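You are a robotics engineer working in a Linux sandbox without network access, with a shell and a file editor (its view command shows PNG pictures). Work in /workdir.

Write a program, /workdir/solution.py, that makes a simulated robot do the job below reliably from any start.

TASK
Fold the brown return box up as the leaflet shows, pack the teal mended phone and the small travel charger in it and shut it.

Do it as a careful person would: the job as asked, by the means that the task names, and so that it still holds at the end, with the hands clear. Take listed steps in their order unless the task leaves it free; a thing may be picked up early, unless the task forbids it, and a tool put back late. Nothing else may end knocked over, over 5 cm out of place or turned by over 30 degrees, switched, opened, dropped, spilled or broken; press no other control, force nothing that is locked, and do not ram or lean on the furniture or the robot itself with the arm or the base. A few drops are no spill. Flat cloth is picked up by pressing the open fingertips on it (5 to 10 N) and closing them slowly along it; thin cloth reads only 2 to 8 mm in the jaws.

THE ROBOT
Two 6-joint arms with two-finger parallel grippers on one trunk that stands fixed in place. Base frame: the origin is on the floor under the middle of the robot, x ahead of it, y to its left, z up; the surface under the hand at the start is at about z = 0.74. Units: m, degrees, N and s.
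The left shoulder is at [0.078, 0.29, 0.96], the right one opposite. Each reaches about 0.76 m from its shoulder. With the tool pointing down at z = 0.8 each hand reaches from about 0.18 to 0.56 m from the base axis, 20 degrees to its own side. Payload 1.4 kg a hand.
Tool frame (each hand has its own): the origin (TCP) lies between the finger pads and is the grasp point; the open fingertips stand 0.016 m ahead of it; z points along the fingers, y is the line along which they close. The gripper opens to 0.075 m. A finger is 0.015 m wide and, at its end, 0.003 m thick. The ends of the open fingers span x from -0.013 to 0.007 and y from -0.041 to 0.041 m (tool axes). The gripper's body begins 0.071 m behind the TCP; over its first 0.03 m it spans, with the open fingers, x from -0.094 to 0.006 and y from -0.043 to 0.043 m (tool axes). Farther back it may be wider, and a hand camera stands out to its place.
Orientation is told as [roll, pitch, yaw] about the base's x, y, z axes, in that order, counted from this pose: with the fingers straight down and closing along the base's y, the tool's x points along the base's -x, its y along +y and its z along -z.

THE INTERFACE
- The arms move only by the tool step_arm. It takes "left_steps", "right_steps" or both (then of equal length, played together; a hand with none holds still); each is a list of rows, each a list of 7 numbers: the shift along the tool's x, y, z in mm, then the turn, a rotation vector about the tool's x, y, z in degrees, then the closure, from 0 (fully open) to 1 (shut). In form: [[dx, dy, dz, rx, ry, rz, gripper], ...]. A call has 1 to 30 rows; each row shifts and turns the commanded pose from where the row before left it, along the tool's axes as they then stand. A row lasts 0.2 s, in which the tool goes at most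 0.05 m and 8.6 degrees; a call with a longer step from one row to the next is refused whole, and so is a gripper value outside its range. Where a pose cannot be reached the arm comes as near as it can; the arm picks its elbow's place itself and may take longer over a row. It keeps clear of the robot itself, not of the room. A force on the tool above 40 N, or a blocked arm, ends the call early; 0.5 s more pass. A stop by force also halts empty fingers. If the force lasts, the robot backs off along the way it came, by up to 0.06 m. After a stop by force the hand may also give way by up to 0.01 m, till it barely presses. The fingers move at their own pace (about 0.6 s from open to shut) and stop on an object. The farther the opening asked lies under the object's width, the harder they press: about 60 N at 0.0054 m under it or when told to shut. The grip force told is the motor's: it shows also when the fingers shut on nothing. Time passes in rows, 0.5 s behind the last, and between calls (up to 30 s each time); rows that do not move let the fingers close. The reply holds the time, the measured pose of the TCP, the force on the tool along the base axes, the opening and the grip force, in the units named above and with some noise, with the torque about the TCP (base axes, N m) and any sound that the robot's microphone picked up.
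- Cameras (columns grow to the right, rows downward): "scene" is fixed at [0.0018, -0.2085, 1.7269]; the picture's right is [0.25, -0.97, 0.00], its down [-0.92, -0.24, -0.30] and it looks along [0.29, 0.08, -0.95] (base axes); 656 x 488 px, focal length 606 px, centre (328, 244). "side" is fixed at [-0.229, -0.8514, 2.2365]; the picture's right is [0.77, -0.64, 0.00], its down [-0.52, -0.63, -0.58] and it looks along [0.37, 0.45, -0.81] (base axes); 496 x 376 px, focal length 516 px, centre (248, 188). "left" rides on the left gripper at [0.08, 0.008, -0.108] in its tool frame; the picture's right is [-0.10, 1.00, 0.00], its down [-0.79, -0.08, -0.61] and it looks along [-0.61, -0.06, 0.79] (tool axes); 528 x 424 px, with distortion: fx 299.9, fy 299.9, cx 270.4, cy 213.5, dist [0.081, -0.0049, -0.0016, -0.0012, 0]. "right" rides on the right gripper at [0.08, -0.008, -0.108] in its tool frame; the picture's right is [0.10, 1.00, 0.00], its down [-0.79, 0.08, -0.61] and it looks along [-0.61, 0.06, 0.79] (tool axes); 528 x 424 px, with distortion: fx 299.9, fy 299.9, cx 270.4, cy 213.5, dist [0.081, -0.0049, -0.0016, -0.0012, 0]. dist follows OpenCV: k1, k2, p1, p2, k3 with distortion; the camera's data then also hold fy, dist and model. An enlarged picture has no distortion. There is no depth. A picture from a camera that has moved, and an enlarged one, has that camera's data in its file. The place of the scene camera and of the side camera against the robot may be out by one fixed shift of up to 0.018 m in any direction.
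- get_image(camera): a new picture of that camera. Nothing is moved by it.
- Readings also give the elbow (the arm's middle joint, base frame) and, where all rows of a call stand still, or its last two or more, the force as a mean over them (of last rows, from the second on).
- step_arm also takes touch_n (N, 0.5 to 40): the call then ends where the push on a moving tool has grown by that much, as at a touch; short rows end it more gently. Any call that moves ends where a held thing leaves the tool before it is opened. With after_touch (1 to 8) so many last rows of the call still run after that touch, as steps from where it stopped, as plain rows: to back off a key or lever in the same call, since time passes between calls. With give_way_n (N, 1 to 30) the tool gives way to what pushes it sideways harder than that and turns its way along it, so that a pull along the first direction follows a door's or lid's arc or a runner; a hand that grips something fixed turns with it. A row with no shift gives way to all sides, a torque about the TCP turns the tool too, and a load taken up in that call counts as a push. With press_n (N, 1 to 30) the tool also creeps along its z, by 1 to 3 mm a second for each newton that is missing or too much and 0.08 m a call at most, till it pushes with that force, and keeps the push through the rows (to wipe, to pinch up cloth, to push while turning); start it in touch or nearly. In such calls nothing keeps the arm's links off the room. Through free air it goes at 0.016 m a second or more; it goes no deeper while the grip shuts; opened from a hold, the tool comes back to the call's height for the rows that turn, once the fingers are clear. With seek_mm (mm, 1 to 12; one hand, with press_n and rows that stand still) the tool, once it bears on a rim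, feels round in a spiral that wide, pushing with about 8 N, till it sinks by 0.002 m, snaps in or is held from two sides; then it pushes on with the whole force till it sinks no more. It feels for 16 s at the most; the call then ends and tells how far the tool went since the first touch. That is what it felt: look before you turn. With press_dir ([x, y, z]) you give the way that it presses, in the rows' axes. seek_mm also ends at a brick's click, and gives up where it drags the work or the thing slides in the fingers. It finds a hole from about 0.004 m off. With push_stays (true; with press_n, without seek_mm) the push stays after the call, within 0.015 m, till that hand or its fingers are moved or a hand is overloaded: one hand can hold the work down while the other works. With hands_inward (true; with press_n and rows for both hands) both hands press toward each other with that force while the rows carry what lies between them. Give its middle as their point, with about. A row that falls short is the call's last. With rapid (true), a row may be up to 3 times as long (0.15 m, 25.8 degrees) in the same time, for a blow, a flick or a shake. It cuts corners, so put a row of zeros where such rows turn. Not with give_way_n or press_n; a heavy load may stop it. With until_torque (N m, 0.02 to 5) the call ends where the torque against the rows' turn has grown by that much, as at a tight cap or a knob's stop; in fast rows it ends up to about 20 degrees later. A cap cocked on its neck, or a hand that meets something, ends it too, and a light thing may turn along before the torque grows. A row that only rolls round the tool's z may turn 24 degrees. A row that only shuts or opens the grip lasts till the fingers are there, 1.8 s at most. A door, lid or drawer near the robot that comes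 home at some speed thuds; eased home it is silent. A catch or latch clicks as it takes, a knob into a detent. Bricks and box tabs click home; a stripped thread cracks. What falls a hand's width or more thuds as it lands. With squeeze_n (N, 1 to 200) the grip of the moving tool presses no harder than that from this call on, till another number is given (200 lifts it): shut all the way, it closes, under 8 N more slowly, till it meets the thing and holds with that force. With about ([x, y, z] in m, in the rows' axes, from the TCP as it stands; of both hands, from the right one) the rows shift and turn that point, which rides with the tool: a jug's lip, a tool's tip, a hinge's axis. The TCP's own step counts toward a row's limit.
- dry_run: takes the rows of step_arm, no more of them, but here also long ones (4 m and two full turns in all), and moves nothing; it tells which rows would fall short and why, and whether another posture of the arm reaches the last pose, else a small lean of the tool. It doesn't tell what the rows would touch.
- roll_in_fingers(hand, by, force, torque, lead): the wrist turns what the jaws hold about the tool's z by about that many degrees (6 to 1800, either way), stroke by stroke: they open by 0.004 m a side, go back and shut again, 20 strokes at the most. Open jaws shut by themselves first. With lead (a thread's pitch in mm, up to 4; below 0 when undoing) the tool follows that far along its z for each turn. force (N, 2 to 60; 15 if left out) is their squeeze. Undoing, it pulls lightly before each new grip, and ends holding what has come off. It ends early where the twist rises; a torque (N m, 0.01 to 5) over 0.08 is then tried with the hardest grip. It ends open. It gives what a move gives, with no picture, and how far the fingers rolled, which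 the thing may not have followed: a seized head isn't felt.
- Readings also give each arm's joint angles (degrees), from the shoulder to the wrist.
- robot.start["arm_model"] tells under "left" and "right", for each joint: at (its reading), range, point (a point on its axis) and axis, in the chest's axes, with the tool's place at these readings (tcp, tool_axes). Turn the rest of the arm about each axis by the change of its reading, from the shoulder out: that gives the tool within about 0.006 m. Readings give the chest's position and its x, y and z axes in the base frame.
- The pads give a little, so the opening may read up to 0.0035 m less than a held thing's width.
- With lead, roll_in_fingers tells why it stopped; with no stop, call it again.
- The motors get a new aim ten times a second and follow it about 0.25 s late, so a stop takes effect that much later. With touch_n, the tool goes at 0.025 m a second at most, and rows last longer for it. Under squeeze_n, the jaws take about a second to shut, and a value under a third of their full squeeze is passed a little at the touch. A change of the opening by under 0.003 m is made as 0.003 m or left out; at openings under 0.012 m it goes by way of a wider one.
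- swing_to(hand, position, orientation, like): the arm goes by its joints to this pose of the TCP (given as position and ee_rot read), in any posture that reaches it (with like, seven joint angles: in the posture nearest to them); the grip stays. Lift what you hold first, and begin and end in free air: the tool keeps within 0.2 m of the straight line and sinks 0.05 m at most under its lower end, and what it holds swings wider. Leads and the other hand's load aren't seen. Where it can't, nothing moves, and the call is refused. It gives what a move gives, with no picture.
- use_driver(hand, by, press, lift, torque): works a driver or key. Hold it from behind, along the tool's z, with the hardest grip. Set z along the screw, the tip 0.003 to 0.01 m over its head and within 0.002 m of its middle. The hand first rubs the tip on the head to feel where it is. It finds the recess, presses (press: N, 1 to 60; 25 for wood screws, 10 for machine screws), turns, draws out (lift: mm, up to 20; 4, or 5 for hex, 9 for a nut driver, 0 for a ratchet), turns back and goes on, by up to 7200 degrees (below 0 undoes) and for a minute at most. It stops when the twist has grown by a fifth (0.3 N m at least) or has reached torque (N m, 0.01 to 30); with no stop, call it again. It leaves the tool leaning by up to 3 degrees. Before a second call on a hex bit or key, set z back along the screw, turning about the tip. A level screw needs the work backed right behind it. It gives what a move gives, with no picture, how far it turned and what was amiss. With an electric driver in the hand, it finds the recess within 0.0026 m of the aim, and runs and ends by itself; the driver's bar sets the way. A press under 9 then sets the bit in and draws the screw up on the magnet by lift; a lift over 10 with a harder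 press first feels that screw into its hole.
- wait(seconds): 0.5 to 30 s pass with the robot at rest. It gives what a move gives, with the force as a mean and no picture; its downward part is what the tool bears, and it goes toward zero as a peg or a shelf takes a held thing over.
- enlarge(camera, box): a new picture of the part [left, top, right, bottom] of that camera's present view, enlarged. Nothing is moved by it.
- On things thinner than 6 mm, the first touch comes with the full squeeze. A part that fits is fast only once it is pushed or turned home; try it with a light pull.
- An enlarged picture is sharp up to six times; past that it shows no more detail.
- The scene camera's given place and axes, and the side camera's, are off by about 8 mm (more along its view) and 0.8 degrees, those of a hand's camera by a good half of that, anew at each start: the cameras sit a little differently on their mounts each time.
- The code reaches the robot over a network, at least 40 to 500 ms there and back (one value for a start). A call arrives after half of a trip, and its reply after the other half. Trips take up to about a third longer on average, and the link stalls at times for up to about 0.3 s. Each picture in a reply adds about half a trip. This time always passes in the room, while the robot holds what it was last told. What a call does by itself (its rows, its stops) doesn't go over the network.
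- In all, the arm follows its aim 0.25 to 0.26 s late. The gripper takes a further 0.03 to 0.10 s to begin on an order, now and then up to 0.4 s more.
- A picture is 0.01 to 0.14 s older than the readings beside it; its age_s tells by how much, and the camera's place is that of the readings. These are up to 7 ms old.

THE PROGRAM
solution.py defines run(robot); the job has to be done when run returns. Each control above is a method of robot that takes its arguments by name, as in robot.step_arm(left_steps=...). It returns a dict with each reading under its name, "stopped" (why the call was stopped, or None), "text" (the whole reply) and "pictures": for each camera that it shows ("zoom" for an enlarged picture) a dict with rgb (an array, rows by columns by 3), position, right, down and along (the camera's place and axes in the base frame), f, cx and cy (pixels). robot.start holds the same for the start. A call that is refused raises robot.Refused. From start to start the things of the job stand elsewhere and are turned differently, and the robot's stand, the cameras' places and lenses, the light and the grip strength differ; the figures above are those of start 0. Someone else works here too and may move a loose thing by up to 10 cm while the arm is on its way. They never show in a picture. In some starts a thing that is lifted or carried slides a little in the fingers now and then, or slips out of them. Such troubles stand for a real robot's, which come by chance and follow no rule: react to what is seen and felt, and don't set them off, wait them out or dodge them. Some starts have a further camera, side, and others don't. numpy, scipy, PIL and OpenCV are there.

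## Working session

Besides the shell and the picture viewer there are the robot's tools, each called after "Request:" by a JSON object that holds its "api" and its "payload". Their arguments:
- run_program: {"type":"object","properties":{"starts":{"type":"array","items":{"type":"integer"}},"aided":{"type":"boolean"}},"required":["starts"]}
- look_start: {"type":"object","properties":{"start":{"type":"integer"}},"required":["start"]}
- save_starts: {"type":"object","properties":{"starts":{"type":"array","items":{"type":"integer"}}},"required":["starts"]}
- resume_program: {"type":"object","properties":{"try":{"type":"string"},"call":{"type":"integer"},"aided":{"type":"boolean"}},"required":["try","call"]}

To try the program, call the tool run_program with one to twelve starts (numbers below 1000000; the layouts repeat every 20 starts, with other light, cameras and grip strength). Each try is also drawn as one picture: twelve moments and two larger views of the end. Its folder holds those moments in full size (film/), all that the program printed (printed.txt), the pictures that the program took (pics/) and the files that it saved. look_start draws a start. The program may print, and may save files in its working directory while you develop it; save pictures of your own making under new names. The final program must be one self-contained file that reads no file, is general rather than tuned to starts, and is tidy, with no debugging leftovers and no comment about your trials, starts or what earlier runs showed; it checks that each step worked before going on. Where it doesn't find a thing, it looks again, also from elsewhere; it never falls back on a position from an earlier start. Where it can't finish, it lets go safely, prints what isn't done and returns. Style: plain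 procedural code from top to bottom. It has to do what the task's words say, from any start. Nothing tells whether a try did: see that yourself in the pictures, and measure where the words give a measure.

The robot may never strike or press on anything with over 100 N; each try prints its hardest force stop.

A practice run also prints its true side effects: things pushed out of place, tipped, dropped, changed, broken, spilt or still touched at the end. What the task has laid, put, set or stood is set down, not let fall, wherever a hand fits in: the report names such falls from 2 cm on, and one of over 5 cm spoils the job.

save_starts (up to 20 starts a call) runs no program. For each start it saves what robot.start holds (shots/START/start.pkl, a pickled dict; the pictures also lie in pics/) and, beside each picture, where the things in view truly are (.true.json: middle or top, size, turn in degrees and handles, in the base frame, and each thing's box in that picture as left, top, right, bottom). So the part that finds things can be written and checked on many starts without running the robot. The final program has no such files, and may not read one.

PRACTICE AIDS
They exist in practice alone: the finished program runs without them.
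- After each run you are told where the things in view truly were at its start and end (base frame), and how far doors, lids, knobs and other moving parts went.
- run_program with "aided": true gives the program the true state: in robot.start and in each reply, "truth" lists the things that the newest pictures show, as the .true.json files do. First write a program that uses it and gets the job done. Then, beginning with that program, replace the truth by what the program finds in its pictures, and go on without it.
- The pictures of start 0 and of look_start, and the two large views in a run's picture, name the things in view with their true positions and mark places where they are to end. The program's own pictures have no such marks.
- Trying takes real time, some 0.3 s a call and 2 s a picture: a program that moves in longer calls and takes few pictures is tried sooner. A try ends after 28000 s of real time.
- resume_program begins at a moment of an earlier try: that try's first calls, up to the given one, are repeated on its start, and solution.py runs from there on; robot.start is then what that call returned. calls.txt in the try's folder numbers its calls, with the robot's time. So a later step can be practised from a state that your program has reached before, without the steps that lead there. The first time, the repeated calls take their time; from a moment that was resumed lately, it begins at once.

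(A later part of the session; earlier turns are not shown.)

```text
truly, parts that move: brown return box lid flap turns from 90 (shut) to 0 (open) degrees: -0 at the start, -0 to 112.1 on the way, 84.3 at the end; brown return box left lid wing turns from 90 (shut) to 0 (open) degrees: 0 at the start, 0 to 167.9 on the way, 89.8 at the end; brown return box lid turns from 90 (shut) to 0 (open) degrees: -0 at the start, -0.7 to 95.1 on the way, 95.1 at the end; brown return box left back ear turns from 90 (shut) to 0 (open) degrees: 0 at the start, -0.1 to 167.8 on the way, 89.9 at the end; brown return box right lid wing turns from 90 (shut) to 0 (open) degrees: 0 at the start, 0 to 172 on the way, 91 at the end; brown return box back wall turns from 90 (shut) to 0 (open) degrees: 0 at the start, -0.7 to 90.9 on the way, 87 at the end; brown return box left side turns from 90 (shut) to 0 (open) degrees: -0 at the start, -0 to 133.2 on the way, 89.7 at the end; brown return box left front ear turns from 90 (shut) to 0 (open) degrees: -0 at the start, -0.1 to 150 on the way, 89.5 at the end
cal [(7, 6), (7, 10)] edge 0.311 -1 0.387
42 thebox 521,177,7
63 board' 495,242,92 ERR [-1.6  0.3 -0.4]
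110 firsts 495,249,94 ERR [-2.  -0.5  0.2] Lside 70
STOP press_on:343/pin row 11 (right hand): the arm was blocked; the commanded pos
f 1.4 r 58 f 2.1 c -6 172 second 496,242,92 ERR [-1.8  1.1  0.2] Rside 74(72)
196 thebox 430,177,1
306 theear 432,180,1 LfrE 83(84) LbkE 91(93) RfrE 84 RbkE 92(93)
f 3.9 f 3.9 >> 396 click, click p 6 STOP press_tab:1779/lock_fron row 3 (left hand): the held thing left the tool; the comman
411 frontw 430,186,1
432 thebox 427,89,-1 ERR [-2.  -0.8  0.2]
474 backwa 430,80,-1 bk 42(42)
f 4.2 r 58 f 0.7 c 1 536 lid'sf 430,84,-2 flap 56(62)
560 thebox 556,138,90 flap 54(62!)
f 6.3 r 42 f 7.7 c 0 643 leftwi 559,142,92 bk 30 lid 12(0!) flap 54(62!) Lwing 91
f 3.5 r 58 f 1.4 c 1 716 rightw 562,138,90 lid 12(0!) flap 54(62!) Rwing 92(93)
739 thebox 432,107,-6 ERR [-2.3  0.3 -1. ] bk 30(39!) lid 12(0!)
792 thepho 432,107,-6 ERR [-2.   0.  -0.9] bk 30(39!) lid 12(0!)
841 thecha 432,107,-6 ERR [-2.   0.  -0.9] bk 30(39!) lid 12(-0!)
z -2 910 thelid 426,124,-7 ERR [-2.  -1.   0.1] bk 84(87) lid 92(95) flap 86
The box is folded, packed and shut.

start 68: the program ran to its end; ended at 1662 s after 1137 calls; force stops 0; side effects: none; picture: runs/172_start68/film.png
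truly, at the start (base frame, m): brown return box middle [0.536, 0.14, 0.747], turned 144.0 degrees; teal mended phone middle [0.603, -0.223, 0.754], turned 87.0 degrees; brown return box inside top [0.535, 0.139, 0.749], turned 144.0 degrees; small travel charger middle [0.392, -0.221, 0.757], turned -114.0 degrees; brown return box right front ear middle [0.502, 0.266, 0.747], turned to -0.0 degrees (shut 90.0, open 0.0); brown return box right side middle [0.454, 0.2, 0.747], turned to 0.0 degrees (shut 90.0, open 0.0); brown return box right back ear middle [0.407, 0.134, 0.747], turned to 0.0 degrees (shut 90.0, open 0.0); brown return box wall top middle [0.597, 0.225, 0.747], turned to -0.0 degrees (shut 90.0, open 0.0); brown return box front wall middle [0.583, 0.206, 0.747], turned to -0.0 degrees (shut 90.0, open 0.0); brown return box inner wall middle [0.61, 0.243, 0.747], turned to -0.0 degrees (shut 90.0, open 0.0); brown return box right lid wing middle [0.368, 0.065, 0.747], turned to 0.0 degrees (shut 90.0, open 0.0)
truly, at the end (base frame, m): brown return box middle [0.375, 0.118, 0.747], turned -7.0 degrees; teal mended phone middle [0.379, 0.142, 0.757], turned -7.0 degrees; brown return box inside top [0.375, 0.119, 0.749], turned -7.0 degrees; small travel charger middle [0.362, 0.094, 0.76], turned 174.0 degrees; brown return box left back ear middle [0.323, 0.182, 0.767], turned to 89.6 degrees (shut 90.0, open 0.0); brown return box back wall middle [0.382, 0.18, 0.767], turned to 87.0 degrees (shut 90.0, open 0.0); brown return box left lid wing middle [0.3, 0.132, 0.77], turned to 91.6 degrees (shut 90.0, open 0.0); brown return box left side middle [0.294, 0.127, 0.767], turned to 89.7 degrees (shut 90.0, open 0.0); brown return box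 lid middle [0.376, 0.125, 0.784], turned to 95.5 degrees (shut 90.0, open 0.0); brown return box right back ear middle [0.441, 0.169, 0.767], turned to 89.5 degrees (shut 90.0, open 0.0)
truly, parts that move: brown return box right front ear turns from 90 (shut) to 0 (open) degrees: -0 at the start, -8.8 to 148.3 on the way, 89.5 at the end; brown return box right side turns from 90 (shut) to 0 (open) degrees: 0 at the start, -2.6 to 138.4 on the way, 89.6 at the end; brown return box right back ear turns from 90 (shut) to 0 (open) degrees: 0 at the start, -8.7 to 170.1 on the way, 89.5 at the end; brown return box wall top turns from 90 (shut) to 0 (open) degrees: -0 at the start, -0.2 to 98.3 on the way, 78 at the end; brown return box front wall turns from 90 (shut) to 0 (open) degrees: -0 at the start, -0.9 to 91.7 on the way, 89.4 at the end; brown return box inner wall turns from 90 (shut) to 0 (open) degrees: -0 at the start, -0 to 109.2 on the way, 100.8 at the end; brown return box right lid wing turns from 90 (shut) to 0 (open) degrees: 0 at the start, 0 to 171 on the way, 90.9 at the end; brown return box back wall turns from 90 (shut) to 0 (open) degrees: -0 at the start, -1.2 to 90.8 on the way, 87 at the end
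cal [(7, 2), (7, 10)] edge 0.215 1 0.326
42 thebox 537,139,144
60 board' 433,137,92
107 firsts 435,142,94 Lside 70
f 2.1 r 58 f 6.3 c -2 175 second 438,140,92 Rside 81(82)
198 thebox 381,144,3
308 theear 382,148,3 LfrE 78(79) LbkE 92(94) RfrE 80 RbkE 92(93)
f 3.9 f 3.9 >> 399 click, click p 5 STOP press_tab:1779/lock_fron row 4 (left hand): the held thing left the tool; the comman
414 frontw 382,155,3
435 thebox 374,41,1
479 backwa 372,41,1 bk 43(41)
f 4.2 r 58 f 1.4 c 1 548 lid'sf 371,42,1 flap 62(62)
571 thebox 516,86,90 ERR [-1.8 -0.7  0.1]
f 5.6 [ the other arm] r 50 Could not fold the left wing this time: a crease does not yield
659 leftwi 504,96,95 Lwing 72
678 thebox 523,88,90
[ the other arm] r 50 Could not fold the left wing this time: a crease does not yield
743 leftwi 512,92,92 bk 34 lid 7(4)
[ the other arm] r 50 f 5.6 c 0 799 leftwi 514,92,92 Lwing 90
f 4.9 r 58 f 1.4 c 1 874 rightw 517,88,89 Rwing 96(92)
898 thebox 377,109,-7
STOP set_grip:407/take row 3 (right hand): the held thing left the tool; the comma
Could not pack the phone this time: stopped in row 3 (right hand): the held thing left the tool; the commanded pose is now the measured one
939 thepho 377,108,-7
1018 thepho 377,109,-7
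1067 thecha 377,108,-7
z 0 1137 thelid 377,117,-7 bk 88(87) lid 92(96) flap 86
The box is folded, packed and shut.

start 69: the program ran to its end; ended at 1344 s after 916 calls; force stops 0; side effects: none; picture: runs/172_start69/film.png
truly, at the start (base frame, m): brown return box middle [0.395, 0.147, 0.747], turned -123.0 degrees; teal mended phone middle [0.455, -0.27, 0.754], turned 83.0 degrees; brown return box inside top [0.397, 0.146, 0.749], turned -123.0 degrees; small travel charger middle [0.359, -0.231, 0.757], turned 32.0 degrees; brown return box right front ear middle [0.271, 0.108, 0.747], turned to -0.0 degrees (shut 90.0, open 0.0); brown return box front wall middle [0.327, 0.192, 0.747], turned to -0.0 degrees (shut 90.0, open 0.0); brown return box wall top middle [0.308, 0.204, 0.747], turned to 0.0 degrees (shut 90.0, open 0.0); brown return box inner wall middle [0.289, 0.217, 0.747], turned to 0.0 degrees (shut 90.0, open 0.0); brown return box right side middle [0.34, 0.063, 0.747], turned to 0.0 degrees (shut 90.0, open 0.0); brown return box right back ear middle [0.407, 0.019, 0.747], turned to 0.0 degrees (shut 90.0, open 0.0); brown return box left front ear middle [0.382, 0.277, 0.747], turned to -0.0 degrees (shut 90.0, open 0.0); brown return box back wall middle [0.463, 0.102, 0.747], turned to -0.0 degrees (shut 90.0, open 0.0); brown return box left side middle [0.451, 0.232, 0.747], turned to -0.0 degrees (shut 90.0, open 0.0); brown return box left back ear middle [0.518, 0.187, 0.747], turned to 0.0 degrees (shut 90.0, open 0.0); brown return box right lid wing middle [0.478, -0.017, 0.747], turned to 0.0 degrees (shut 90.0, open 0.0); brown return box lid middle [0.527, 0.061, 0.747], turned to -0.0 degrees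 (shut 90.0, open 0.0)
truly, at the end (base frame, m): brown return box middle [0.334, 0.121, 0.747], turned -8.0 degrees; teal mended phone middle [0.339, 0.146, 0.757], turned -8.0 degrees; brown return box inside top [0.334, 0.123, 0.749], turned -8.0 degrees; small travel charger middle [0.343, 0.096, 0.76], turned -7.0 degrees; brown return box left back ear middle [0.283, 0.187, 0.767], turned to 89.3 degrees (shut 90.0, open 0.0); brown return box back wall middle [0.342, 0.184, 0.767], turned to 86.9 degrees (shut 90.0, open 0.0); brown return box left lid wing middle [0.259, 0.137, 0.77], turned to 90.8 degrees (shut 90.0, open 0.0); brown return box left side middle [0.253, 0.132, 0.767], turned to 89.7 degrees (shut 90.0, open 0.0); brown return box lid middle [0.335, 0.128, 0.784], turned to 95.1 degrees (shut 90.0, open 0.0); brown return box right back ear middle [0.401, 0.172, 0.767], turned to 89.2 degrees (shut 90.0, open 0.0); brown return box left front ear middle [0.27, 0.071, 0.767], turned to 89.5 degrees (shut 90.0, open 0.0); brown return box right lid wing middle [0.41, 0.116, 0.77], turned to 96.1 degrees (shut 90.0, open 0.0)
truly, parts that move: brown return box right front ear turns from 90 (shut) to 0 (open) degrees: -0 at the start, -5.7 to 152.1 on the way, 89.5 at the end; brown return box front wall turns from 90 (shut) to 0 (open) degrees: -0 at the start, -1 to 91.6 on the way, 89.3 at the end; brown return box wall top turns from 90 (shut) to 0 (open) degrees: 0 at the start, -0.2 to 98.2 on the way, 80.4 at the end; brown return box inner wall turns from 90 (shut) to 0 (open) degrees: 0 at the start, 0 to 108.8 on the way, 98.4 at the end; brown return box right side turns from 90 (shut) to 0 (open) degrees: 0 at the start, 0 to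 137.5 on the way, 89.5 at the end; brown return box right back ear turns from 90 (shut) to 0 (open) degrees: 0 at the start, -5.7 to 167.9 on the way, 89.2 at the end; brown return box left front ear turns from 90 (shut) to 0 (open) degrees: -0 at the start, -5.1 to 149.9 on the way, 89.5 at the end; brown return box back wall turns from 90 (shut) to 0 (open) degrees: -0 at the start, -1.1 to 90.8 on the way, 86.9 at the end
cal [(7, 4), (7, 12)] edge 0.195 0 0.255
42 thebox 405,150,-123
62 board' 384,131,-89
108 firsts 386,134,-89 Rside 72
f 1.4 r 58 f 4.2 c -4 168 second 395,128,-88 Lside 78(80)
193 thebox 392,122,-4
298 theear 393,124,-4 LfrE 82 LbkE 90(91) RfrE 80 RbkE 90(92)
f 3.2 f 3.2 p 1 >> 395 click, click p 4 409 frontw m96/100 396,146,-3 TILT 1
430 thebox 346,21,0
471 backwa 343,17,-0 bk 42(41)
f 4.9 r 58 f 0.0 c 1 539 lid'sf 344,18,0 flap 58(57)
562 thebox 478,65,90
f 4.9 [ the other arm] r 50 f 2.1 c 1 632 leftwi 481,69,92 Lwing 90
f 4.9 r 58 f 4.2 c 1 711 rightw 484,65,90 Rwing 99(98)
735 thebox 349,110,-7
Could not pack the phone this time: the phone is not where it was
754 thepho 349,110,-7
802 thepho 349,110,-7
846 thecha 349,110,-7
z -3 916 thelid 344,125,-8 bk 89(87) lid 92(95) flap 86
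The box is folded, packed and shut.

start 70: the program ran to its end; ended at 1223 s after 892 calls; force stops 0; side effects: none; picture: runs/172_start70/film.png
truly, at the start (base frame, m): brown return box middle [0.372, 0.291, 0.747], turned -90.0 degrees; teal mended phone middle [0.463, -0.084, 0.754], turned -86.0 degrees; brown return box inside top [0.374, 0.291, 0.749], turned -90.0 degrees; small travel charger middle [0.351, -0.008, 0.757], turned 76.0 degrees; brown return box left front ear middle [0.289, 0.391, 0.747], turned to -0.0 degrees (shut 90.0, open 0.0); brown return box left side middle [0.372, 0.392, 0.747], turned to -0.0 degrees (shut 90.0, open 0.0); brown return box front wall middle [0.291, 0.291, 0.747], turned to -0.0 degrees (shut 90.0, open 0.0); brown return box wall top middle [0.268, 0.291, 0.747], turned to 0.0 degrees (shut 90.0, open 0.0); brown return box left back ear middle [0.452, 0.392, 0.747], turned to 0.0 degrees (shut 90.0, open 0.0); brown return box inner wall middle [0.245, 0.29, 0.747], turned to 0.0 degrees (shut 90.0, open 0.0); brown return box back wall middle [0.453, 0.291, 0.747], turned to 0.0 degrees (shut 90.0, open 0.0); brown return box right front ear middle [0.29, 0.19, 0.747], turned to -0.0 degrees (shut 90.0, open 0.0); brown return box left lid wing middle [0.531, 0.382, 0.747], turned to 0.0 degrees (shut 90.0, open 0.0); brown return box right side middle [0.372, 0.19, 0.747], turned to 0.0 degrees (shut 90.0, open 0.0); black work board middle [0.476, 0.014, 0.743], turned -91.0 degrees; brown return box lid middle [0.529, 0.291, 0.747], turned to 0.0 degrees (shut 90.0, open 0.0)
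truly, at the end (base frame, m): brown return box middle [0.337, 0.159, 0.747], turned -7.0 degrees; teal mended phone middle [0.342, 0.181, 0.757], turned 175.0 degrees; brown return box inside top [0.337, 0.161, 0.749], turned -7.0 degrees; brown return box left back ear middle [0.284, 0.224, 0.767], turned to 89.9 degrees (shut 90.0, open 0.0); brown return box back wall middle [0.344, 0.221, 0.767], turned to 87.7 degrees (shut 90.0, open 0.0); brown return box left lid wing middle [0.261, 0.173, 0.769], turned to 91.7 degrees (shut 90.0, open 0.0); brown return box left side middle [0.256, 0.169, 0.767], turned to 89.6 degrees (shut 90.0, open 0.0); brown return box lid middle [0.337, 0.166, 0.784], turned to 95.3 degrees (shut 90.0, open 0.0); brown return box right back ear middle [0.402, 0.21, 0.767], turned to 91.6 degrees (shut 90.0, open 0.0); brown return box left front ear middle [0.273, 0.108, 0.767], turned to 89.5 degrees (shut 90.0, open 0.0); brown return box right lid wing middle [0.414, 0.155, 0.769], turned to 89.2 degrees (shut 90.0, open 0.0); brown return box wall top middle [0.33, 0.101, 0.787], turned to 78.8 degrees (shut 90.0, open 0.0); brown return box right side middle [0.418, 0.15, 0.767], turned to 89.7 degrees (shut 90.0, open 0.0); brown return box lid flap middle [0.331, 0.109, 0.765], turned to 84.3 degrees (shut 90.0, open 0.0); brown return box inner wall middle [0.33, 0.105, 0.769], turned to 100.0 degrees (shut 90.0, open 0.0); brown return box front wall middle [0.33, 0.098, 0.767], turned to 89.4 degrees (shut 90.0, open 0.0)
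truly, parts that move: brown return box left front ear turns from 90 (shut) to 0 (open) degrees: -0 at the start, -0 to 146.7 on the way, 89.5 at the end; brown return box left side turns from 90 (shut) to 0 (open) degrees: -0 at the start, -0.5 to 130.3 on the way, 89.6 at the end; brown return box front wall turns from 90 (shut) to 0 (open) degrees: -0 at the start, -1.3 to 91.7 on the way, 89.4 at the end; brown return box wall top turns from 90 (shut) to 0 (open) degrees: 0 at the start, -0.2 to 98.1 on the way, 78.8 at the end; brown return box left back ear turns from 90 (shut) to 0 (open) degrees: 0 at the start, 0 to 168.4 on the way, 89.9 at the end; brown return box inner wall turns from 90 (shut) to 0 (open) degrees: 0 at the start, 0 to 108.9 on the way, 100 at the end; brown return box back wall turns from 90 (shut) to 0 (open) degrees: 0 at the start, -0.4 to 90.8 on the way, 87.7 at the end; brown return box right front ear turns from 90 (shut) to 0 (open) degrees: -0 at the start, -4 to 149.6 on the way, 89.5 at the end
cal [(7, 8), (7, 14)] edge 0.358 -1 0.224
73 thebox 377,291,-90
119 firsts 379,296,-90 Rside 72(72)
f 2.1 r 58 f 2.1 c -2 178 second 384,289,-90 ERR [-0.2  2.  -0.8] Lside 74(70) Rside 64(67)
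200 thebox 383,172,-2 ERR [-2.8 -0.1 -0.9]
311 theear 385,173,-2 ERR [-2.   0.1 -0.8] LfrE 78(80) LbkE 91(91) RfrE 80 RbkE 90(91)
f 1.8 f 1.8 >> 392 click, click p 4 406 frontw 383,175,-1
427 thebox 339,90,-1
471 backwa 339,89,-1 bk 42(40)
f 4.9 r 58 f 0.0 c 1 535 lid'sf 339,90,-1 flap 56(56)
558 thebox 472,187,90
f 4.9 r 50 f 4.9 c 1 633 leftwi 475,192,93 Lwing 91(94)
f 4.2 r 58 f 0.0 c 1 703 rightw 477,190,91 Rwing 91(91)
727 thebox 343,147,-6
SHORT set_down:2139/pack ["right row 3 (row 3:  meet the robot's body;  0.006 m and 0.0)"]
774 thepho 343,147,-6
822 thecha 343,147,-6
z -1 892 thelid 341,160,-7 bk 88(88) lid 92(95) flap 86(84)
The box is folded, packed and shut.

start 71: the program ran to its end; ended at 1455 s after 915 calls; force stops 0; side effects: none; picture: runs/172_start71/film.png
truly, at the start (base frame, m): brown return box middle [0.503, 0.169, 0.747], turned -93.0 degrees; teal mended phone middle [0.51, -0.158, 0.754], turned 116.0 degrees; brown return box inside top [0.504, 0.169, 0.749], turned -93.0 degrees; small travel charger middle [0.405, -0.106, 0.757], turned 83.0 degrees; brown return box left front ear middle [0.426, 0.274, 0.747], turned to -0.0 degrees (shut 90.0, open 0.0); brown return box left side middle [0.509, 0.27, 0.747], turned to 0.0 degrees (shut 90.0, open 0.0); brown return box inner wall middle [0.376, 0.176, 0.747], turned to 0.0 degrees (shut 90.0, open 0.0); brown return box wall top middle [0.399, 0.175, 0.747], turned to 0.0 degrees (shut 90.0, open 0.0); brown return box front wall middle [0.421, 0.173, 0.747], turned to -0.0 degrees (shut 90.0, open 0.0); brown return box left back ear middle [0.589, 0.265, 0.747], turned to 0.0 degrees (shut 90.0, open 0.0)
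truly, at the end (base frame, m): brown return box middle [0.37, 0.122, 0.747], turned -7.0 degrees; brown return box inside top [0.37, 0.124, 0.749], turned -7.0 degrees; brown return box left back ear middle [0.317, 0.186, 0.767], turned to 92.6 degrees (shut 90.0, open 0.0); brown return box back wall middle [0.377, 0.184, 0.767], turned to 89.1 degrees (shut 90.0, open 0.0); brown return box left lid wing middle [0.294, 0.135, 0.769], turned to 91.5 degrees (shut 90.0, open 0.0); brown return box left side middle [0.288, 0.132, 0.767], turned to 89.7 degrees (shut 90.0, open 0.0); brown return box lid middle [0.37, 0.128, 0.783], turned to 94.2 degrees (shut 90.0, open 0.0); brown return box right back ear middle [0.435, 0.173, 0.767], turned to 89.4 degrees (shut 90.0, open 0.0); brown return box left front ear middle [0.306, 0.071, 0.767], turned to 89.5 degrees (shut 90.0, open 0.0)
truly, parts that move: brown return box left front ear turns from 90 (shut) to 0 (open) degrees: -0 at the start, -0 to 149.9 on the way, 89.5 at the end; brown return box left side turns from 90 (shut) to 0 (open) degrees: 0 at the start, -3.5 to 132 on the way, 89.7 at the end; brown return box inner wall turns from 90 (shut) to 0 (open) degrees: 0 at the start, 0 to 109.1 on the way, 99.1 at the end; brown return box wall top turns from 90 (shut) to 0 (open) degrees: 0 at the start, -0.2 to 98.2 on the way, 79.7 at the end; brown return box front wall turns from 90 (shut) to 0 (open) degrees: -0 at the start, -1.1 to 91.7 on the way, 89.3 at the end; brown return box left back ear turns from 90 (shut) to 0 (open) degrees: 0 at the start, 0 to 168.2 on the way, 92.6 at the end; brown return box right front ear turns from 90 (shut) to 0 (open) degrees: -0 at the start, -7.4 to 149.1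 on the way, 89.5 at the end; brown return box right side turns from 90 (shut) to 0 (open) degrees: 0 at the start, 0 to 138.2 on the way, 89.5 at the end
cal [(7, 4), (7, 12)] edge 0.306 -3 0.326
42 thebox 498,173,-93
64 board' 377,228,-98
106 firsts 379,233,-99 Rside 70(72)
f 2.1 r 58 f 1.4 c -2 170 second 383,225,-100 Lside 74(72)
194 thebox 381,172,-3
303 theear 381,175,-3 LfrE 80(83) LbkE 93(92) RfrE 79 RbkE 95(94)
f 3.2 f 3.2 >> 389 click, click p 3 403 frontw 382,185,-2
424 thebox 357,94,-3
469 backwa 356,90,-2 bk 42(40)
f 4.9 [ the other arm] r 50 f 0.7 c 1 540 lid'sf 356,91,-3 flap 61(61)
564 thebox 506,134,90
f 4.9 [ the other arm] r 50 f 2.8 c 1 640 leftwi 510,140,93 Lwing 91
f 6.3 r 58 f 3.5 c 0 716 rightw 514,135,90 Rwing 99(98)
740 thebox 362,111,-7
789 thepho 362,112,-7
charger 0.06 [ 59.9 -26.9   0. ] -0.34
847 thecha 362,111,-7
SHORT track:358/shut_lid ['left row 2 (row 2:  meet the other arm;  0.004 m and 1.0)']
z -2 915 thelid 364,126,-7 bk 90(89) lid 92(94) flap 86
The box is folded, packed and shut.

start 73: the program ran to its end; ended at 1918 s after 1045 calls; force stops 0; side effects: none; picture: runs/172_start73/film.png
truly, at the start (base frame, m): brown return box middle [0.463, 0.085, 0.747], turned 119.0 degrees; teal mended phone middle [0.235, -0.242, 0.754], turned -90.0 degrees; brown return box inside top [0.462, 0.084, 0.749], turned 119.0 degrees; small travel charger middle [0.317, -0.254, 0.757], turned -95.0 degrees; brown return box left lid wing middle [0.369, -0.073, 0.747], turned to 0.0 degrees (shut 90.0, open 0.0); black work board middle [0.457, -0.154, 0.743], turned -89.0 degrees; brown return box lid flap middle [0.264, -0.027, 0.747], turned to 0.0 degrees (shut 90.0, open 0.0); brown return box left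 back ear middle [0.443, -0.042, 0.747], turned to 0.0 degrees (shut 90.0, open 0.0); brown return box lid middle [0.326, 0.008, 0.747], turned to 0.0 degrees (shut 90.0, open 0.0); leaflet middle [0.619, -0.296, 0.879], turned -89.0 degrees; brown return box back wall middle [0.392, 0.045, 0.747], turned to -0.0 degrees (shut 90.0, open 0.0); brown return box right side middle [0.413, 0.173, 0.747], turned to 0.0 degrees (shut 90.0, open 0.0); brown return box right front ear middle [0.485, 0.214, 0.747], turned to -0.0 degrees (shut 90.0, open 0.0); brown return box left side middle [0.513, -0.003, 0.747], turned to 0.0 degrees (shut 90.0, open 0.0); brown return box right back ear middle [0.343, 0.133, 0.747], turned to 0.0 degrees (shut 90.0, open 0.0); brown return box right lid wing middle [0.279, 0.086, 0.747], turned to 0.0 degrees (shut 90.0, open 0.0)
truly, at the end (base frame, m): brown return box middle [0.346, 0.139, 0.748], turned 5.0 degrees; teal mended phone middle [0.236, -0.241, 0.754], turned -90.0 degrees; brown return box inside top [0.346, 0.14, 0.749], turned 5.0 degrees; small travel charger middle [0.318, -0.253, 0.757], turned -95.0 degrees; brown return box lid flap middle [0.325, 0.366, 0.742], turned to -0.0 degrees (shut 90.0, open 0.0); brown return box left lid wing middle [0.241, 0.289, 0.744], turned to -0.0 degrees (shut 90.0, open 0.0); brown return box lid middle [0.332, 0.295, 0.744], turned to -0.6 degrees (shut 90.0, open 0.0); brown return box right lid wing middle [0.422, 0.306, 0.744], turned to -0.0 degrees (shut 90.0, open 0.0); brown return box left back ear middle [0.282, 0.19, 0.767], turned to 93.0 degrees (shut 90.0, open 0.0); brown return box back wall middle [0.338, 0.22, 0.747], turned to -1.1 degrees (shut 90.0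, open 0.0); brown return box right back ear middle [0.4, 0.201, 0.767], turned to 93.1 degrees (shut 90.0, open 0.0); brown return box left side middle [0.265, 0.131, 0.768], turned to 89.7 degrees (shut 90.0, open 0.0); brown return box right side middle [0.427, 0.146, 0.767], turned to 89.7 degrees (shut 90.0, open 0.0); brown return box left front ear middle [0.294, 0.075, 0.768], turned to 89.5 degrees (shut 90.0, open 0.0); brown return box wall top middle [0.351, 0.081, 0.787], turned to 92.3 degrees (shut 90.0, open 0.0); brown return box inner wall middle [0.351, 0.084, 0.768], turned to 86.6 degrees (shut 90.0, open 0.0)
truly, parts that move: brown return box left lid wing turns from 90 (shut) to 0 (open) degrees: 0 at the start, 0 to 0 on the way, -0 at the end; brown return box lid flap turns from 90 (shut) to 0 (open) degrees: 0 at the start, 0 to 0 on the way, -0 at the end; brown return box left back ear turns from 90 (shut) to 0 (open) degrees: 0 at the start, -7.9 to 169 on the way, 93 at the end; brown return box lid turns from 90 (shut) to 0 (open) degrees: 0 at the start, -0.8 to 1.2 on the way, -0.6 at the end; brown return box back wall turns from 90 (shut) to 0 (open) degrees: -0 at the start, -1.3 to 1.4 on the way, -1.1 at the end; brown return box right side turns from 90 (shut) to 0 (open) degrees: 0 at the start, -1.1 to 138.4 on the way, 89.7 at the end; brown return box right front ear turns from 90 (shut) to 0 (open) degrees: -0 at the start, -8.4 to 151.5 on the way, 89.5 at the end; brown return box left side turns from 90 (shut) to 0 (open) degrees: 0 at the start, 0 to 138.6 on the way, 89.7 at the end
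cal [(7, 6), (7, 6)] edge 0.189 2 0.25
42 thebox 468,88,120
60 board' 426,121,91
103 firsts 428,127,93 Lside 74
f 2.8 r 58 f 4.9 c 0 168 second m100/75 429,126,91 Rside 80(82)
193 thebox 384,120,4 ERR [-0.8  1.6 -0. ]
298 theear 385,122,4 LfrE 82 LbkE 93(94) RfrE 82 RbkE 94(94)
f 1.1 f 1.1 p 5 p 8 p 8 p 8 p 1 475 frontw 374,139,6 fr 90 top 89 inner 91 Lside 88(89) LfrE 90(90) Rside 88(89) RfrE 90
p 8 p 1 p 8 p 8 p 8 585 thetab 371,142,6 TILT 1
p 8 p 8 p 8 p 0 p 8 698 thetab 370,140,6
p 8 p 8 p 8 p 7 p 8 815 thetab 360,142,6 TILT 1
p 8 p 8 p 8 p 1 p 8 929 thetab 357,137,6 TILT 1
p 8 p 8 p 8 p 5 p 8 1045 thetab 350,140,6
Stopped: could not press home the tabs. Not done: press home the tabs, raise the back wall, fold the lid's flap, fold the left wing, fold the right wing, pack the phone, pack the charger, shut the lid.

start 75: the program ran to its end; ended at 1228 s after 895 calls; force stops 0; side effects: none; picture: runs/172_start75/film.png
truly, at the start (base frame, m): brown return box middle [0.448, 0.102, 0.747], turned -93.0 degrees; teal mended phone middle [0.437, -0.17, 0.754], turned 100.0 degrees; brown return box inside top [0.45, 0.102, 0.749], turned -93.0 degrees; small travel charger middle [0.356, -0.198, 0.757], turned -155.0 degrees; brown return box right front ear middle [0.361, 0.005, 0.747], turned to -0.0 degrees (shut 90.0, open 0.0); black work board middle [0.453, -0.149, 0.743], turned -90.0 degrees; brown return box right side middle [0.444, 0.001, 0.747], turned to 0.0 degrees (shut 90.0, open 0.0); brown return box inner wall middle [0.322, 0.108, 0.747], turned to 0.0 degrees (shut 90.0, open 0.0); brown return box wall top middle [0.344, 0.107, 0.747], turned to 0.0 degrees (shut 90.0, open 0.0); brown return box front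 wall middle [0.367, 0.106, 0.747], turned to -0.0 degrees (shut 90.0, open 0.0); brown return box right back ear middle [0.524, -0.002, 0.747], turned to 0.0 degrees (shut 90.0, open 0.0); brown return box left front ear middle [0.371, 0.207, 0.747], turned to -0.0 degrees (shut 90.0, open 0.0); leaflet middle [0.612, -0.294, 0.879], turned -90.0 degrees; brown return box back wall middle [0.529, 0.099, 0.747], turned to -0.0 degrees (shut 90.0, open 0.0); brown return box left side middle [0.453, 0.203, 0.747], turned to -0.0 degrees (shut 90.0, open 0.0); brown return box right lid wing middle [0.604, 0.004, 0.747], turned to 0.0 degrees (shut 90.0, open 0.0)
truly, at the end (base frame, m): brown return box middle [0.346, 0.123, 0.747], turned -7.0 degrees; teal mended phone middle [0.349, 0.148, 0.757], turned -6.0 degrees; brown return box inside top [0.346, 0.125, 0.749], turned -7.0 degrees; small travel charger middle [0.334, 0.098, 0.76], turned 173.0 degrees; brown return box back wall middle [0.353, 0.185, 0.767], turned to 87.3 degrees (shut 90.0, open 0.0); brown return box left lid wing middle [0.269, 0.137, 0.77], turned to 87.2 degrees (shut 90.0, open 0.0); brown return box left side middle [0.265, 0.132, 0.767], turned to 89.7 degrees (shut 90.0, open 0.0); brown return box lid middle [0.347, 0.13, 0.784], turned to 95.3 degrees (shut 90.0, open 0.0); brown return box right back ear middle [0.412, 0.173, 0.767], turned to 91.4 degrees (shut 90.0, open 0.0); leaflet middle [0.612, -0.293, 0.879], turned -90.0 degrees; brown return box left front ear middle [0.282, 0.072, 0.767], turned to 89.5 degrees (shut 90.0, open 0.0)
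truly, parts that move: brown return box right front ear turns from 90 (shut) to 0 (open) degrees: -0 at the start, -2.6 to 150.9 on the way, 89.5 at the end; brown return box right side turns from 90 (shut) to 0 (open) degrees: 0 at the start, 0 to 135.8 on the way, 89.7 at the end; brown return box inner wall turns from 90 (shut) to 0 (open) degrees: 0 at the start, 0 to 108.5 on the way, 98.5 at the end; brown return box wall top turns from 90 (shut) to 0 (open) degrees: 0 at the start, -0.2 to 98 on the way, 80.3 at the end; brown return box front wall turns from 90 (shut) to 0 (open) degrees: -0 at the start, -1.4 to 91.7 on the way, 89.3 at the end; brown return box right back ear turns from 90 (shut) to 0 (open) degrees: 0 at the start, -2.6 to 167.4 on the way, 91.4 at the end; brown return box left front ear turns from 90 (shut) to 0 (open) degrees: -0 at the start, -1.4 to 151 on the way, 89.5 at the end; brown return box back wall turns from 90 (shut) to 0 (open) degrees: -0 at the start, -1 to 90.9 on the way, 87.3 at the end
cal [(7, 6), (7, 10)] edge 0.192 0 0.189
42 thebox 451,103,-93
60 board' 381,119,-94
106 firsts 384,125,-95 Rside 72
f 1.4 r 58 f 1.4 c -5 169 second 396,116,-93 Lside 72(72)
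192 thebox 387,120,-0
299 theear 388,121,0 LfrE 81 LbkE 92(92) RfrE 78 RbkE 92(92)
f 3.2 f 3.2 >> 386 click, click p 4 STOP press_tab:1779/lock_fron row 4 (left hand): the held thing left the tool; the comman
401 frontw 389,128,0
422 thebox 344,21,1
466 backwa 345,17,0 bk 43(42)
f 2.8 r 58 f 0.7 c 1 530 lid'sf 344,17,-0 ERR [-1.9  0.1 -1. ] flap 58(59)
553 thebox 477,61,90
f 4.2 [ the other arm] r 50 f 3.5 c -1 628 leftwi 480,67,92 ERR [-1.7 -0.7 -0.8] Lwing 84
f 4.9 r 58 f 1.4 c 1 703 rightw 483,64,90 Rwing 89(89)
729 thebox 348,110,-6
781 thepho 348,111,-6
828 thecha 348,111,-6 ERR [-0.7  1.7 -0.4]
z -2 895 thelid 348,125,-7 bk 90(87) lid 92(95) flap 86
The box is folded, packed and shut.

start 79: the program ran to its end; ended at 1398 s after 900 calls; force stops 0; side effects: none; picture: runs/172_start79/film.png
truly, at the start (base frame, m): brown return box middle [0.487, 0.169, 0.747], turned -20.0 degrees; teal mended phone middle [0.529, -0.157, 0.754], turned 62.0 degrees; brown return box inside top [0.488, 0.17, 0.749], turned -20.0 degrees; small travel charger middle [0.493, -0.052, 0.757], turned 148.0 degrees; brown return box left lid wing middle [0.455, 0.35, 0.747], turned to 0.0 degrees (shut 90.0, open 0.0); brown return box left back ear middle [0.419, 0.278, 0.747], turned to 0.0 degrees (shut 90.0, open 0.0); brown return box lid flap middle [0.564, 0.384, 0.747], turned to -0.0 degrees (shut 90.0, open 0.0); brown return box lid middle [0.54, 0.317, 0.747], turned to -0.0 degrees (shut 90.0, open 0.0); brown return box left side middle [0.392, 0.203, 0.747], turned to 0.0 degrees (shut 90.0, open 0.0); brown return box back wall middle [0.515, 0.245, 0.747], turned to 0.0 degrees (shut 90.0, open 0.0)
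truly, at the end (base frame, m): brown return box middle [0.378, 0.111, 0.747], turned -8.0 degrees; teal mended phone middle [0.381, 0.134, 0.757], turned -7.0 degrees; brown return box inside top [0.378, 0.113, 0.749], turned -8.0 degrees; small travel charger middle [0.367, 0.091, 0.76], turned 175.0 degrees; brown return box left back ear middle [0.327, 0.177, 0.767], turned to 89.3 degrees (shut 90.0, open 0.0); brown return box back wall middle [0.387, 0.173, 0.767], turned to 87.0 degrees (shut 90.0, open 0.0); brown return box left lid wing middle [0.303, 0.127, 0.77], turned to 91.6 degrees (shut 90.0, open 0.0); brown return box left side middle [0.297, 0.122, 0.767], turned to 89.7 degrees (shut 90.0, open 0.0); brown return box lid middle [0.379, 0.118, 0.784], turned to 95.5 degrees (shut 90.0, open 0.0); brown return box right back ear middle [0.445, 0.161, 0.767], turned to 89.6 degrees (shut 90.0, open 0.0)
truly, parts that move: brown return box left lid wing turns from 90 (shut) to 0 (open) degrees: 0 at the start, 0 to 172 on the way, 91.6 at the end; brown return box left back ear turns from 90 (shut) to 0 (open) degrees: 0 at the start, -0.9 to 167.5 on the way, 89.3 at the end; brown return box lid flap turns from 90 (shut) to 0 (open) degrees: -0 at the start, -0 to 110.9 on the way, 84 at the end; brown return box lid turns from 90 (shut) to 0 (open) degrees: -0 at the start, -0.7 to 95.5 on the way, 95.5 at the end; brown return box left side turns from 90 (shut) to 0 (open) degrees: 0 at the start, -3.9 to 134.5 on the way, 89.7 at the end; brown return box back wall turns from 90 (shut) to 0 (open) degrees: 0 at the start, -0.4 to 90.9 on the way, 87 at the end; brown return box left front ear turns from 90 (shut) to 0 (open) degrees: 0 at the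 start, -0.9 to 153.1 on the way, 89.5 at the end; brown return box front wall turns from 90 (shut) to 0 (open) degrees: 0 at the start, -0.9 to 91.7 on the way, 89.4 at the end
cal [(7, 2), (7, 6)] edge 0.313 -3 0.344
42 thebox 486,173,-19
64 board' 391,229,-97
107 firsts 394,233,-97 Rside 74(73)
f 2.1 r 58 f 1.4 c 1 167 second 397,233,-98 ERR [ 0.4  1.7 -0.7] Lside 72(72)
190 thebox 389,169,-3
301 theear 391,171,-3 LfrE 85(85) LbkE 90(92) RfrE 82 RbkE 91(92)
f 1.8 f 1.8 p 3 >> 396 click, click p 4 410 frontw 389,185,-3
428 thebox 375,93,-3
470 backwa 376,94,-3 ERR [-1.4  1.8 -0.6] bk 46(40)
f 4.9 r 58 f 0.7 c 1 537 lid'sf 375,97,-3 ERR [-1.2  2.4 -0.4] flap 42(60!)
561 thebox 524,136,90 ERR [-3.2  0.1 -0.8] flap 42(60!)
f 6.3 r 50 f 4.2 c -2 636 leftwi 530,144,93 flap 33(60!) Lwing 95
f 3.5 r 58 f 0.0 c 2 707 rightw 532,142,91 flap 33(60!) Rwing 88(90)
730 thebox 379,102,-6 flap 42(60!)
781 thepho 379,102,-6 flap 42(60!)
832 thecha 379,102,-6 flap 42(60!)
z 0 900 thelid 376,114,-7 bk 86(87) lid 92(96) flap 86
The box is folded, packed and shut.
```

```bash
cd /workdir && cp -r src src_172 && grep -n "" runs/172_start73/trace.txt | head -40 | cut -c1-220; ls runs/172_start73/p_3[89]* runs/172_start73/p_4[0-7]* | grep png
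```

```text
1:press on l[ 57 -43  30] w5 F[-3  1  8] r[-35 -54   6] w9 F[1 0 0] box-7+4-0t2 | fr 90, LfrE 90, Lside 88, RfrE 90, Rside 88, top 73 
2:snag0 l[ 56 -41  25] w5 F[-2  0 22] r[-35 -54   1] w9 F[-1 -2 13] box-7+4-0t0 | fr 90, LfrE 90, Lside 88, RfrE 90, Rside 88, top 74 
3:snag1 l[55 32 69] w6 F[ 0  0 -2] r[-34 -55   2] w9 F[ 1 -1  0] box-6+4-0t0 | fr 90, LfrE 90, Lside 88, RfrE 90, Rside 88, top 75 
4:press on l[ 58 -61  42] w5 F[-1  0 10] r[-35 -53   4] w9 F[0 0 1] box-8+6-0t1 | fr 90, LfrE 90, Lside 88, RfrE 90, Rside 88, top 75 
5:snag0 l[ 55 -57  36] w4 F[ 2 -1 24] r[-37 -54   0] w9 F[-1  0 12] box-8+6+1t0 | fr 90, LfrE 90, Lside 88, RfrE 90, Rside 88, top 79 
6:snag1 l[55 13 82] w6 F[ 0 -1 -1] r[-37 -52   2] w9 F[1 2 0] box-8+6+1t0 | fr 90, LfrE 90, Lside 88, RfrE 90, Rside 88, top 80 
7:press on l[ 55 -52  43] w5 F[ 0  2 12] r[-39 -51   3] w9 F[ 1  1 -2] box-10+6-0t1 | fr 90, LfrE 90, Lside 88, RfrE 90, Rside 88, top 80 
8:snag0 l[ 54 -40  26] w5 F[-2  2 27] r[-39 -53   0] w9 F[ 2  0 16] box-9+6-0t0 | fr 90, LfrE 90, Lside 88, RfrE 90, Rside 88, top 80 
9:snag1 l[54 32 70] w6 F[ 0 -1 -2] r[-37 -53   2] w9 F[ 0 -1  0] box-9+5+1t0 | fr 90, LfrE 90, Lside 88, RfrE 90, Rside 88, top 80 
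10:press on l[ 56 -56  43] w5 F[-1  0 10] r[-39 -52   3] w9 F[0 0 1] box-10+5-0t1 | fr 90, LfrE 90, Lside 88, RfrE 90, Rside 88, top 80 
11:snag0 l[ 54 -53  37] w4 F[ 1  1 26] r[-39 -54  -1] w9 F[ 0  1 16] box-10+5-0t0 | fr 90, LfrE 90, Lside 89, RfrE 90, Rside 89, top 85 
12:snag1 l[60  3 82] w6 F[ 2 -7 -4] r[-28   3  28] w9 F[-2  8  2] box-6+66+5t10 | fr 89, LfrE 90, Lside 89, RfrE 90, Rside 89, top 86 
13:press on l[47 10 30] w6 F[ 0 -2  5] r[-36 -46  14] w9 F[ 0  2 -5] box-10+11+2t4 | fr 89, LfrE 90, Lside 89, RfrE 90, Rside 89, top 86 
14:snag0 l[46 14 25] w5 F[-1 -2  6] r[-36 -43  14] w9 F[ 1  1 -2] box-12+15+2t6 | fr 89, LfrE 90, Lside 89, RfrE 90, Rside 89, top 86 
15:snag1 l[39 87 65] w6 F[ 1  0 -1] r[-35 -45  13] w9 F[ 0  0 -1] box-9+14+2t5 | fr 89, LfrE 90, Lside 89, RfrE 90, Rside 89, top 86 
16:press on l[ 54 -56  42] w5 F[ 0  2 13] r[-30 -56   9] w9 F[-1 -2  0] box-1+2+0t0 | fr 90, LfrE 90, Lside 89, RfrE 90, Rside 89, top 85 
17:snag0 l[ 53 -47  29] w8 F[ 1  3 27] r[-31 -58   7] w9 F[ 1  1 15] box-1+1+0t0 | fr 90, LfrE 90, Lside 89, RfrE 90, Rside 89, top 90 
18:snag1 l[53 21 75] w6 F[ 1  0 -1] r[-30 -58   9] w9 F[-1 -1  0] box-1+0+0t0 | fr 90, LfrE 90, Lside 89, RfrE 90, Rside 89, top 92 
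19:press on l[ 53 -55  38] w5 F[-2  1 10] r[-30 -58   9] w9 F[-1 -2  1] box-1+0+0t0 | fr 90, LfrE 90, Lside 89, RfrE 90, Rside 89, top 92 
20:snag0 l[ 52 -48  24] w5 F[-1  0 12] r[-30 -59   9] w9 F[-2 -2  2] box-1+0+0t0 | fr 90, LfrE 90, Lside 89, RfrE 90, Rside 89, top 92 
21:snag1 l[50 26 64] w6 F[0 0 0] r[-30 -59   9] w9 F[ 0 -1  1] box-1+0+0t0 | fr 90, LfrE 90, Lside 89, RfrE 90, Rside 89, top 92 
22:press on l[ 56 -61  42] w5 F[ 0  0 10] r[-30 -58   9] w9 F[ 0 -1  1] box-1+0+0t0 | fr 90, LfrE 90, Lside 89, RfrE 90, Rside 89, top 92 
23:snag0 l[ 54 -57  37] w4 F[ 0  2 26] r[-32 -58   7] w9 F[ 1  1 14] box-1+1+0t0 | fr 90, LfrE 90, Lside 89, RfrE 90, Rside 89, top 93 
24:snag1 l[57 15 82] w6 F[-1  0 -1] r[-30 -55  10] w9 F[-1 -2  0] box+0+3+0t0 | fr 89, LfrE 90, Lside 90, RfrE 90, Rside 90, top 93 
25:press on l[ 53 -53  36] w6 F[ 0  1 10] r[-31 -55   9] w9 F[ 0 -1  0] box-2+2+0t0 | fr 90, LfrE 90, Lside 90, RfrE 90, Rside 90, top 93 
26:snag0 l[ 54 -47  31] w8 F[ 0 -1 24] r[-32 -57   7] w9 F[-1  0 12] box-3+3+0t0 | fr 90, LfrE 90, Lside 90, RfrE 90, Rside 90, top 94 
27:snag1 l[53 24 74] w6 F[ 0 -1 -1] r[-31 -56   8] w9 F[-1 -1  0] box-2+3+0t0 | fr 90, LfrE 90, Lside 90, RfrE 90, Rside 90, top 94 
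28:press on l[ 54 -51  36] w6 F[-2  2  9] r[-31 -56   8] w9 F[-2 -1  0] box-2+3+0t0 | fr 90, LfrE 90, Lside 90, RfrE 90, Rside 90, top 94 
29:snag0 l[ 54 -48  31] w8 F[ 2 -3 22] r[-32 -56   7] w9 F[ 0  0 11] box-2+3+0t0 | fr 90, LfrE 90, Lside 90, RfrE 90, Rside 90, top 94 
30:snag1 l[53 22 75] w6 F[ 1  0 -1] r[-31 -56   8] w9 F[-1  0  0] box-2+3+0t0 | fr 90, LfrE 90, Lside 90, RfrE 90, Rside 90, top 94 
31:press on l[ 56 -56  36] w6 F[0 1 9] r[-34 -60  11] w9 F[1 0 0] box-1-3+0t1 | fr 90, LfrE 90, Lside 90, RfrE 90, Rside 90, top 93 
32:snag0 l[ 55 -52  31] w8 F[ 0  0 26] r[-35 -61   7] w9 F[-1  0 14] box-2-2+0t0 | fr 90, LfrE 90, Lside 90, RfrE 90, Rside 90, top 94 
33:snag1 l[55 21 76] w6 F[-1  0 -2] r[-35 -60   9] w9 F[ 0  1 -1] box-2-1+0t0 | fr 90, LfrE 90, Lside 90, RfrE 90, Rside 90, top 94 
34:press on l[ 55 -55  36] w6 F[0 1 9] r[-35 -59   9] w9 F[1 2 0] box-3-1+0t0 | fr 90, LfrE 90, Lside 90, RfrE 90, Rside 90, top 94 
35:snag0 l[ 55 -54  31] w8 F[-1  1 27] r[-36 -61   7] w9 F[ 1  1 14] box-3-1+0t0 | fr 90, LfrE 90, Lside 90, RfrE 90, Rside 90, top 94 
36:snag1 l[55 20 74] w6 F[ 0  0 -1] r[-33 -62   9] w9 F[0 2 1] box-2-2+0t0 | fr 90, LfrE 90, Lside 90, RfrE 90, Rside 90, top 94 
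37:press on l[ 53 -56  36] w6 F[-1  1  9] r[-32 -63  10] w9 F[-1  1  0] box-2-3+0t1 | fr 90, LfrE 90, Lside 90, RfrE 90, Rside 90, top 94 
38:snag0 l[ 52 -53  31] w8 F[ 0  0 25] r[-34 -62   8] w9 F[ 1  1 15] box-2-3+0t0 | fr 90, LfrE 90, Lside 90, RfrE 90, Rside 90, top 94 
39:snag1 l[54 19 75] w6 F[-1  1  0] r[-34 -61   9] w9 F[0 0 0] box-1-3+0t0 | fr 90, LfrE 90, Lside 90, RfrE 90, Rside 90, top 94 
40:press on l[ 52 -49  26] w6 F[-3  0  7] r[-34 -61  10] w9 F[ 1 -1  0] box-2-2+0t1 | fr 90, LfrE 90, Lside 90, RfrE 90, Rside 90, top 94 
runs/172_start73/p_380_press_on.png
runs/172_start73/p_386_snag0.png
runs/172_start73/p_390_snag1.png
runs/172_start73/p_398_press_on.png
runs/172_start73/p_407_snag0.png
runs/172_start73/p_411_snag1.png
runs/172_start73/p_419_press_on.png
runs/172_start73/p_428_snag0.png
runs/172_start73/p_432_snag1.png
runs/172_start73/p_439_press_on.png
runs/172_start73/p_448_snag0.png
runs/172_start73/p_452_snag1.png
runs/172_start73/p_460_press_on.png
runs/172_start73/p_462_snag0.png
runs/172_start73/p_466_snag1.png
```

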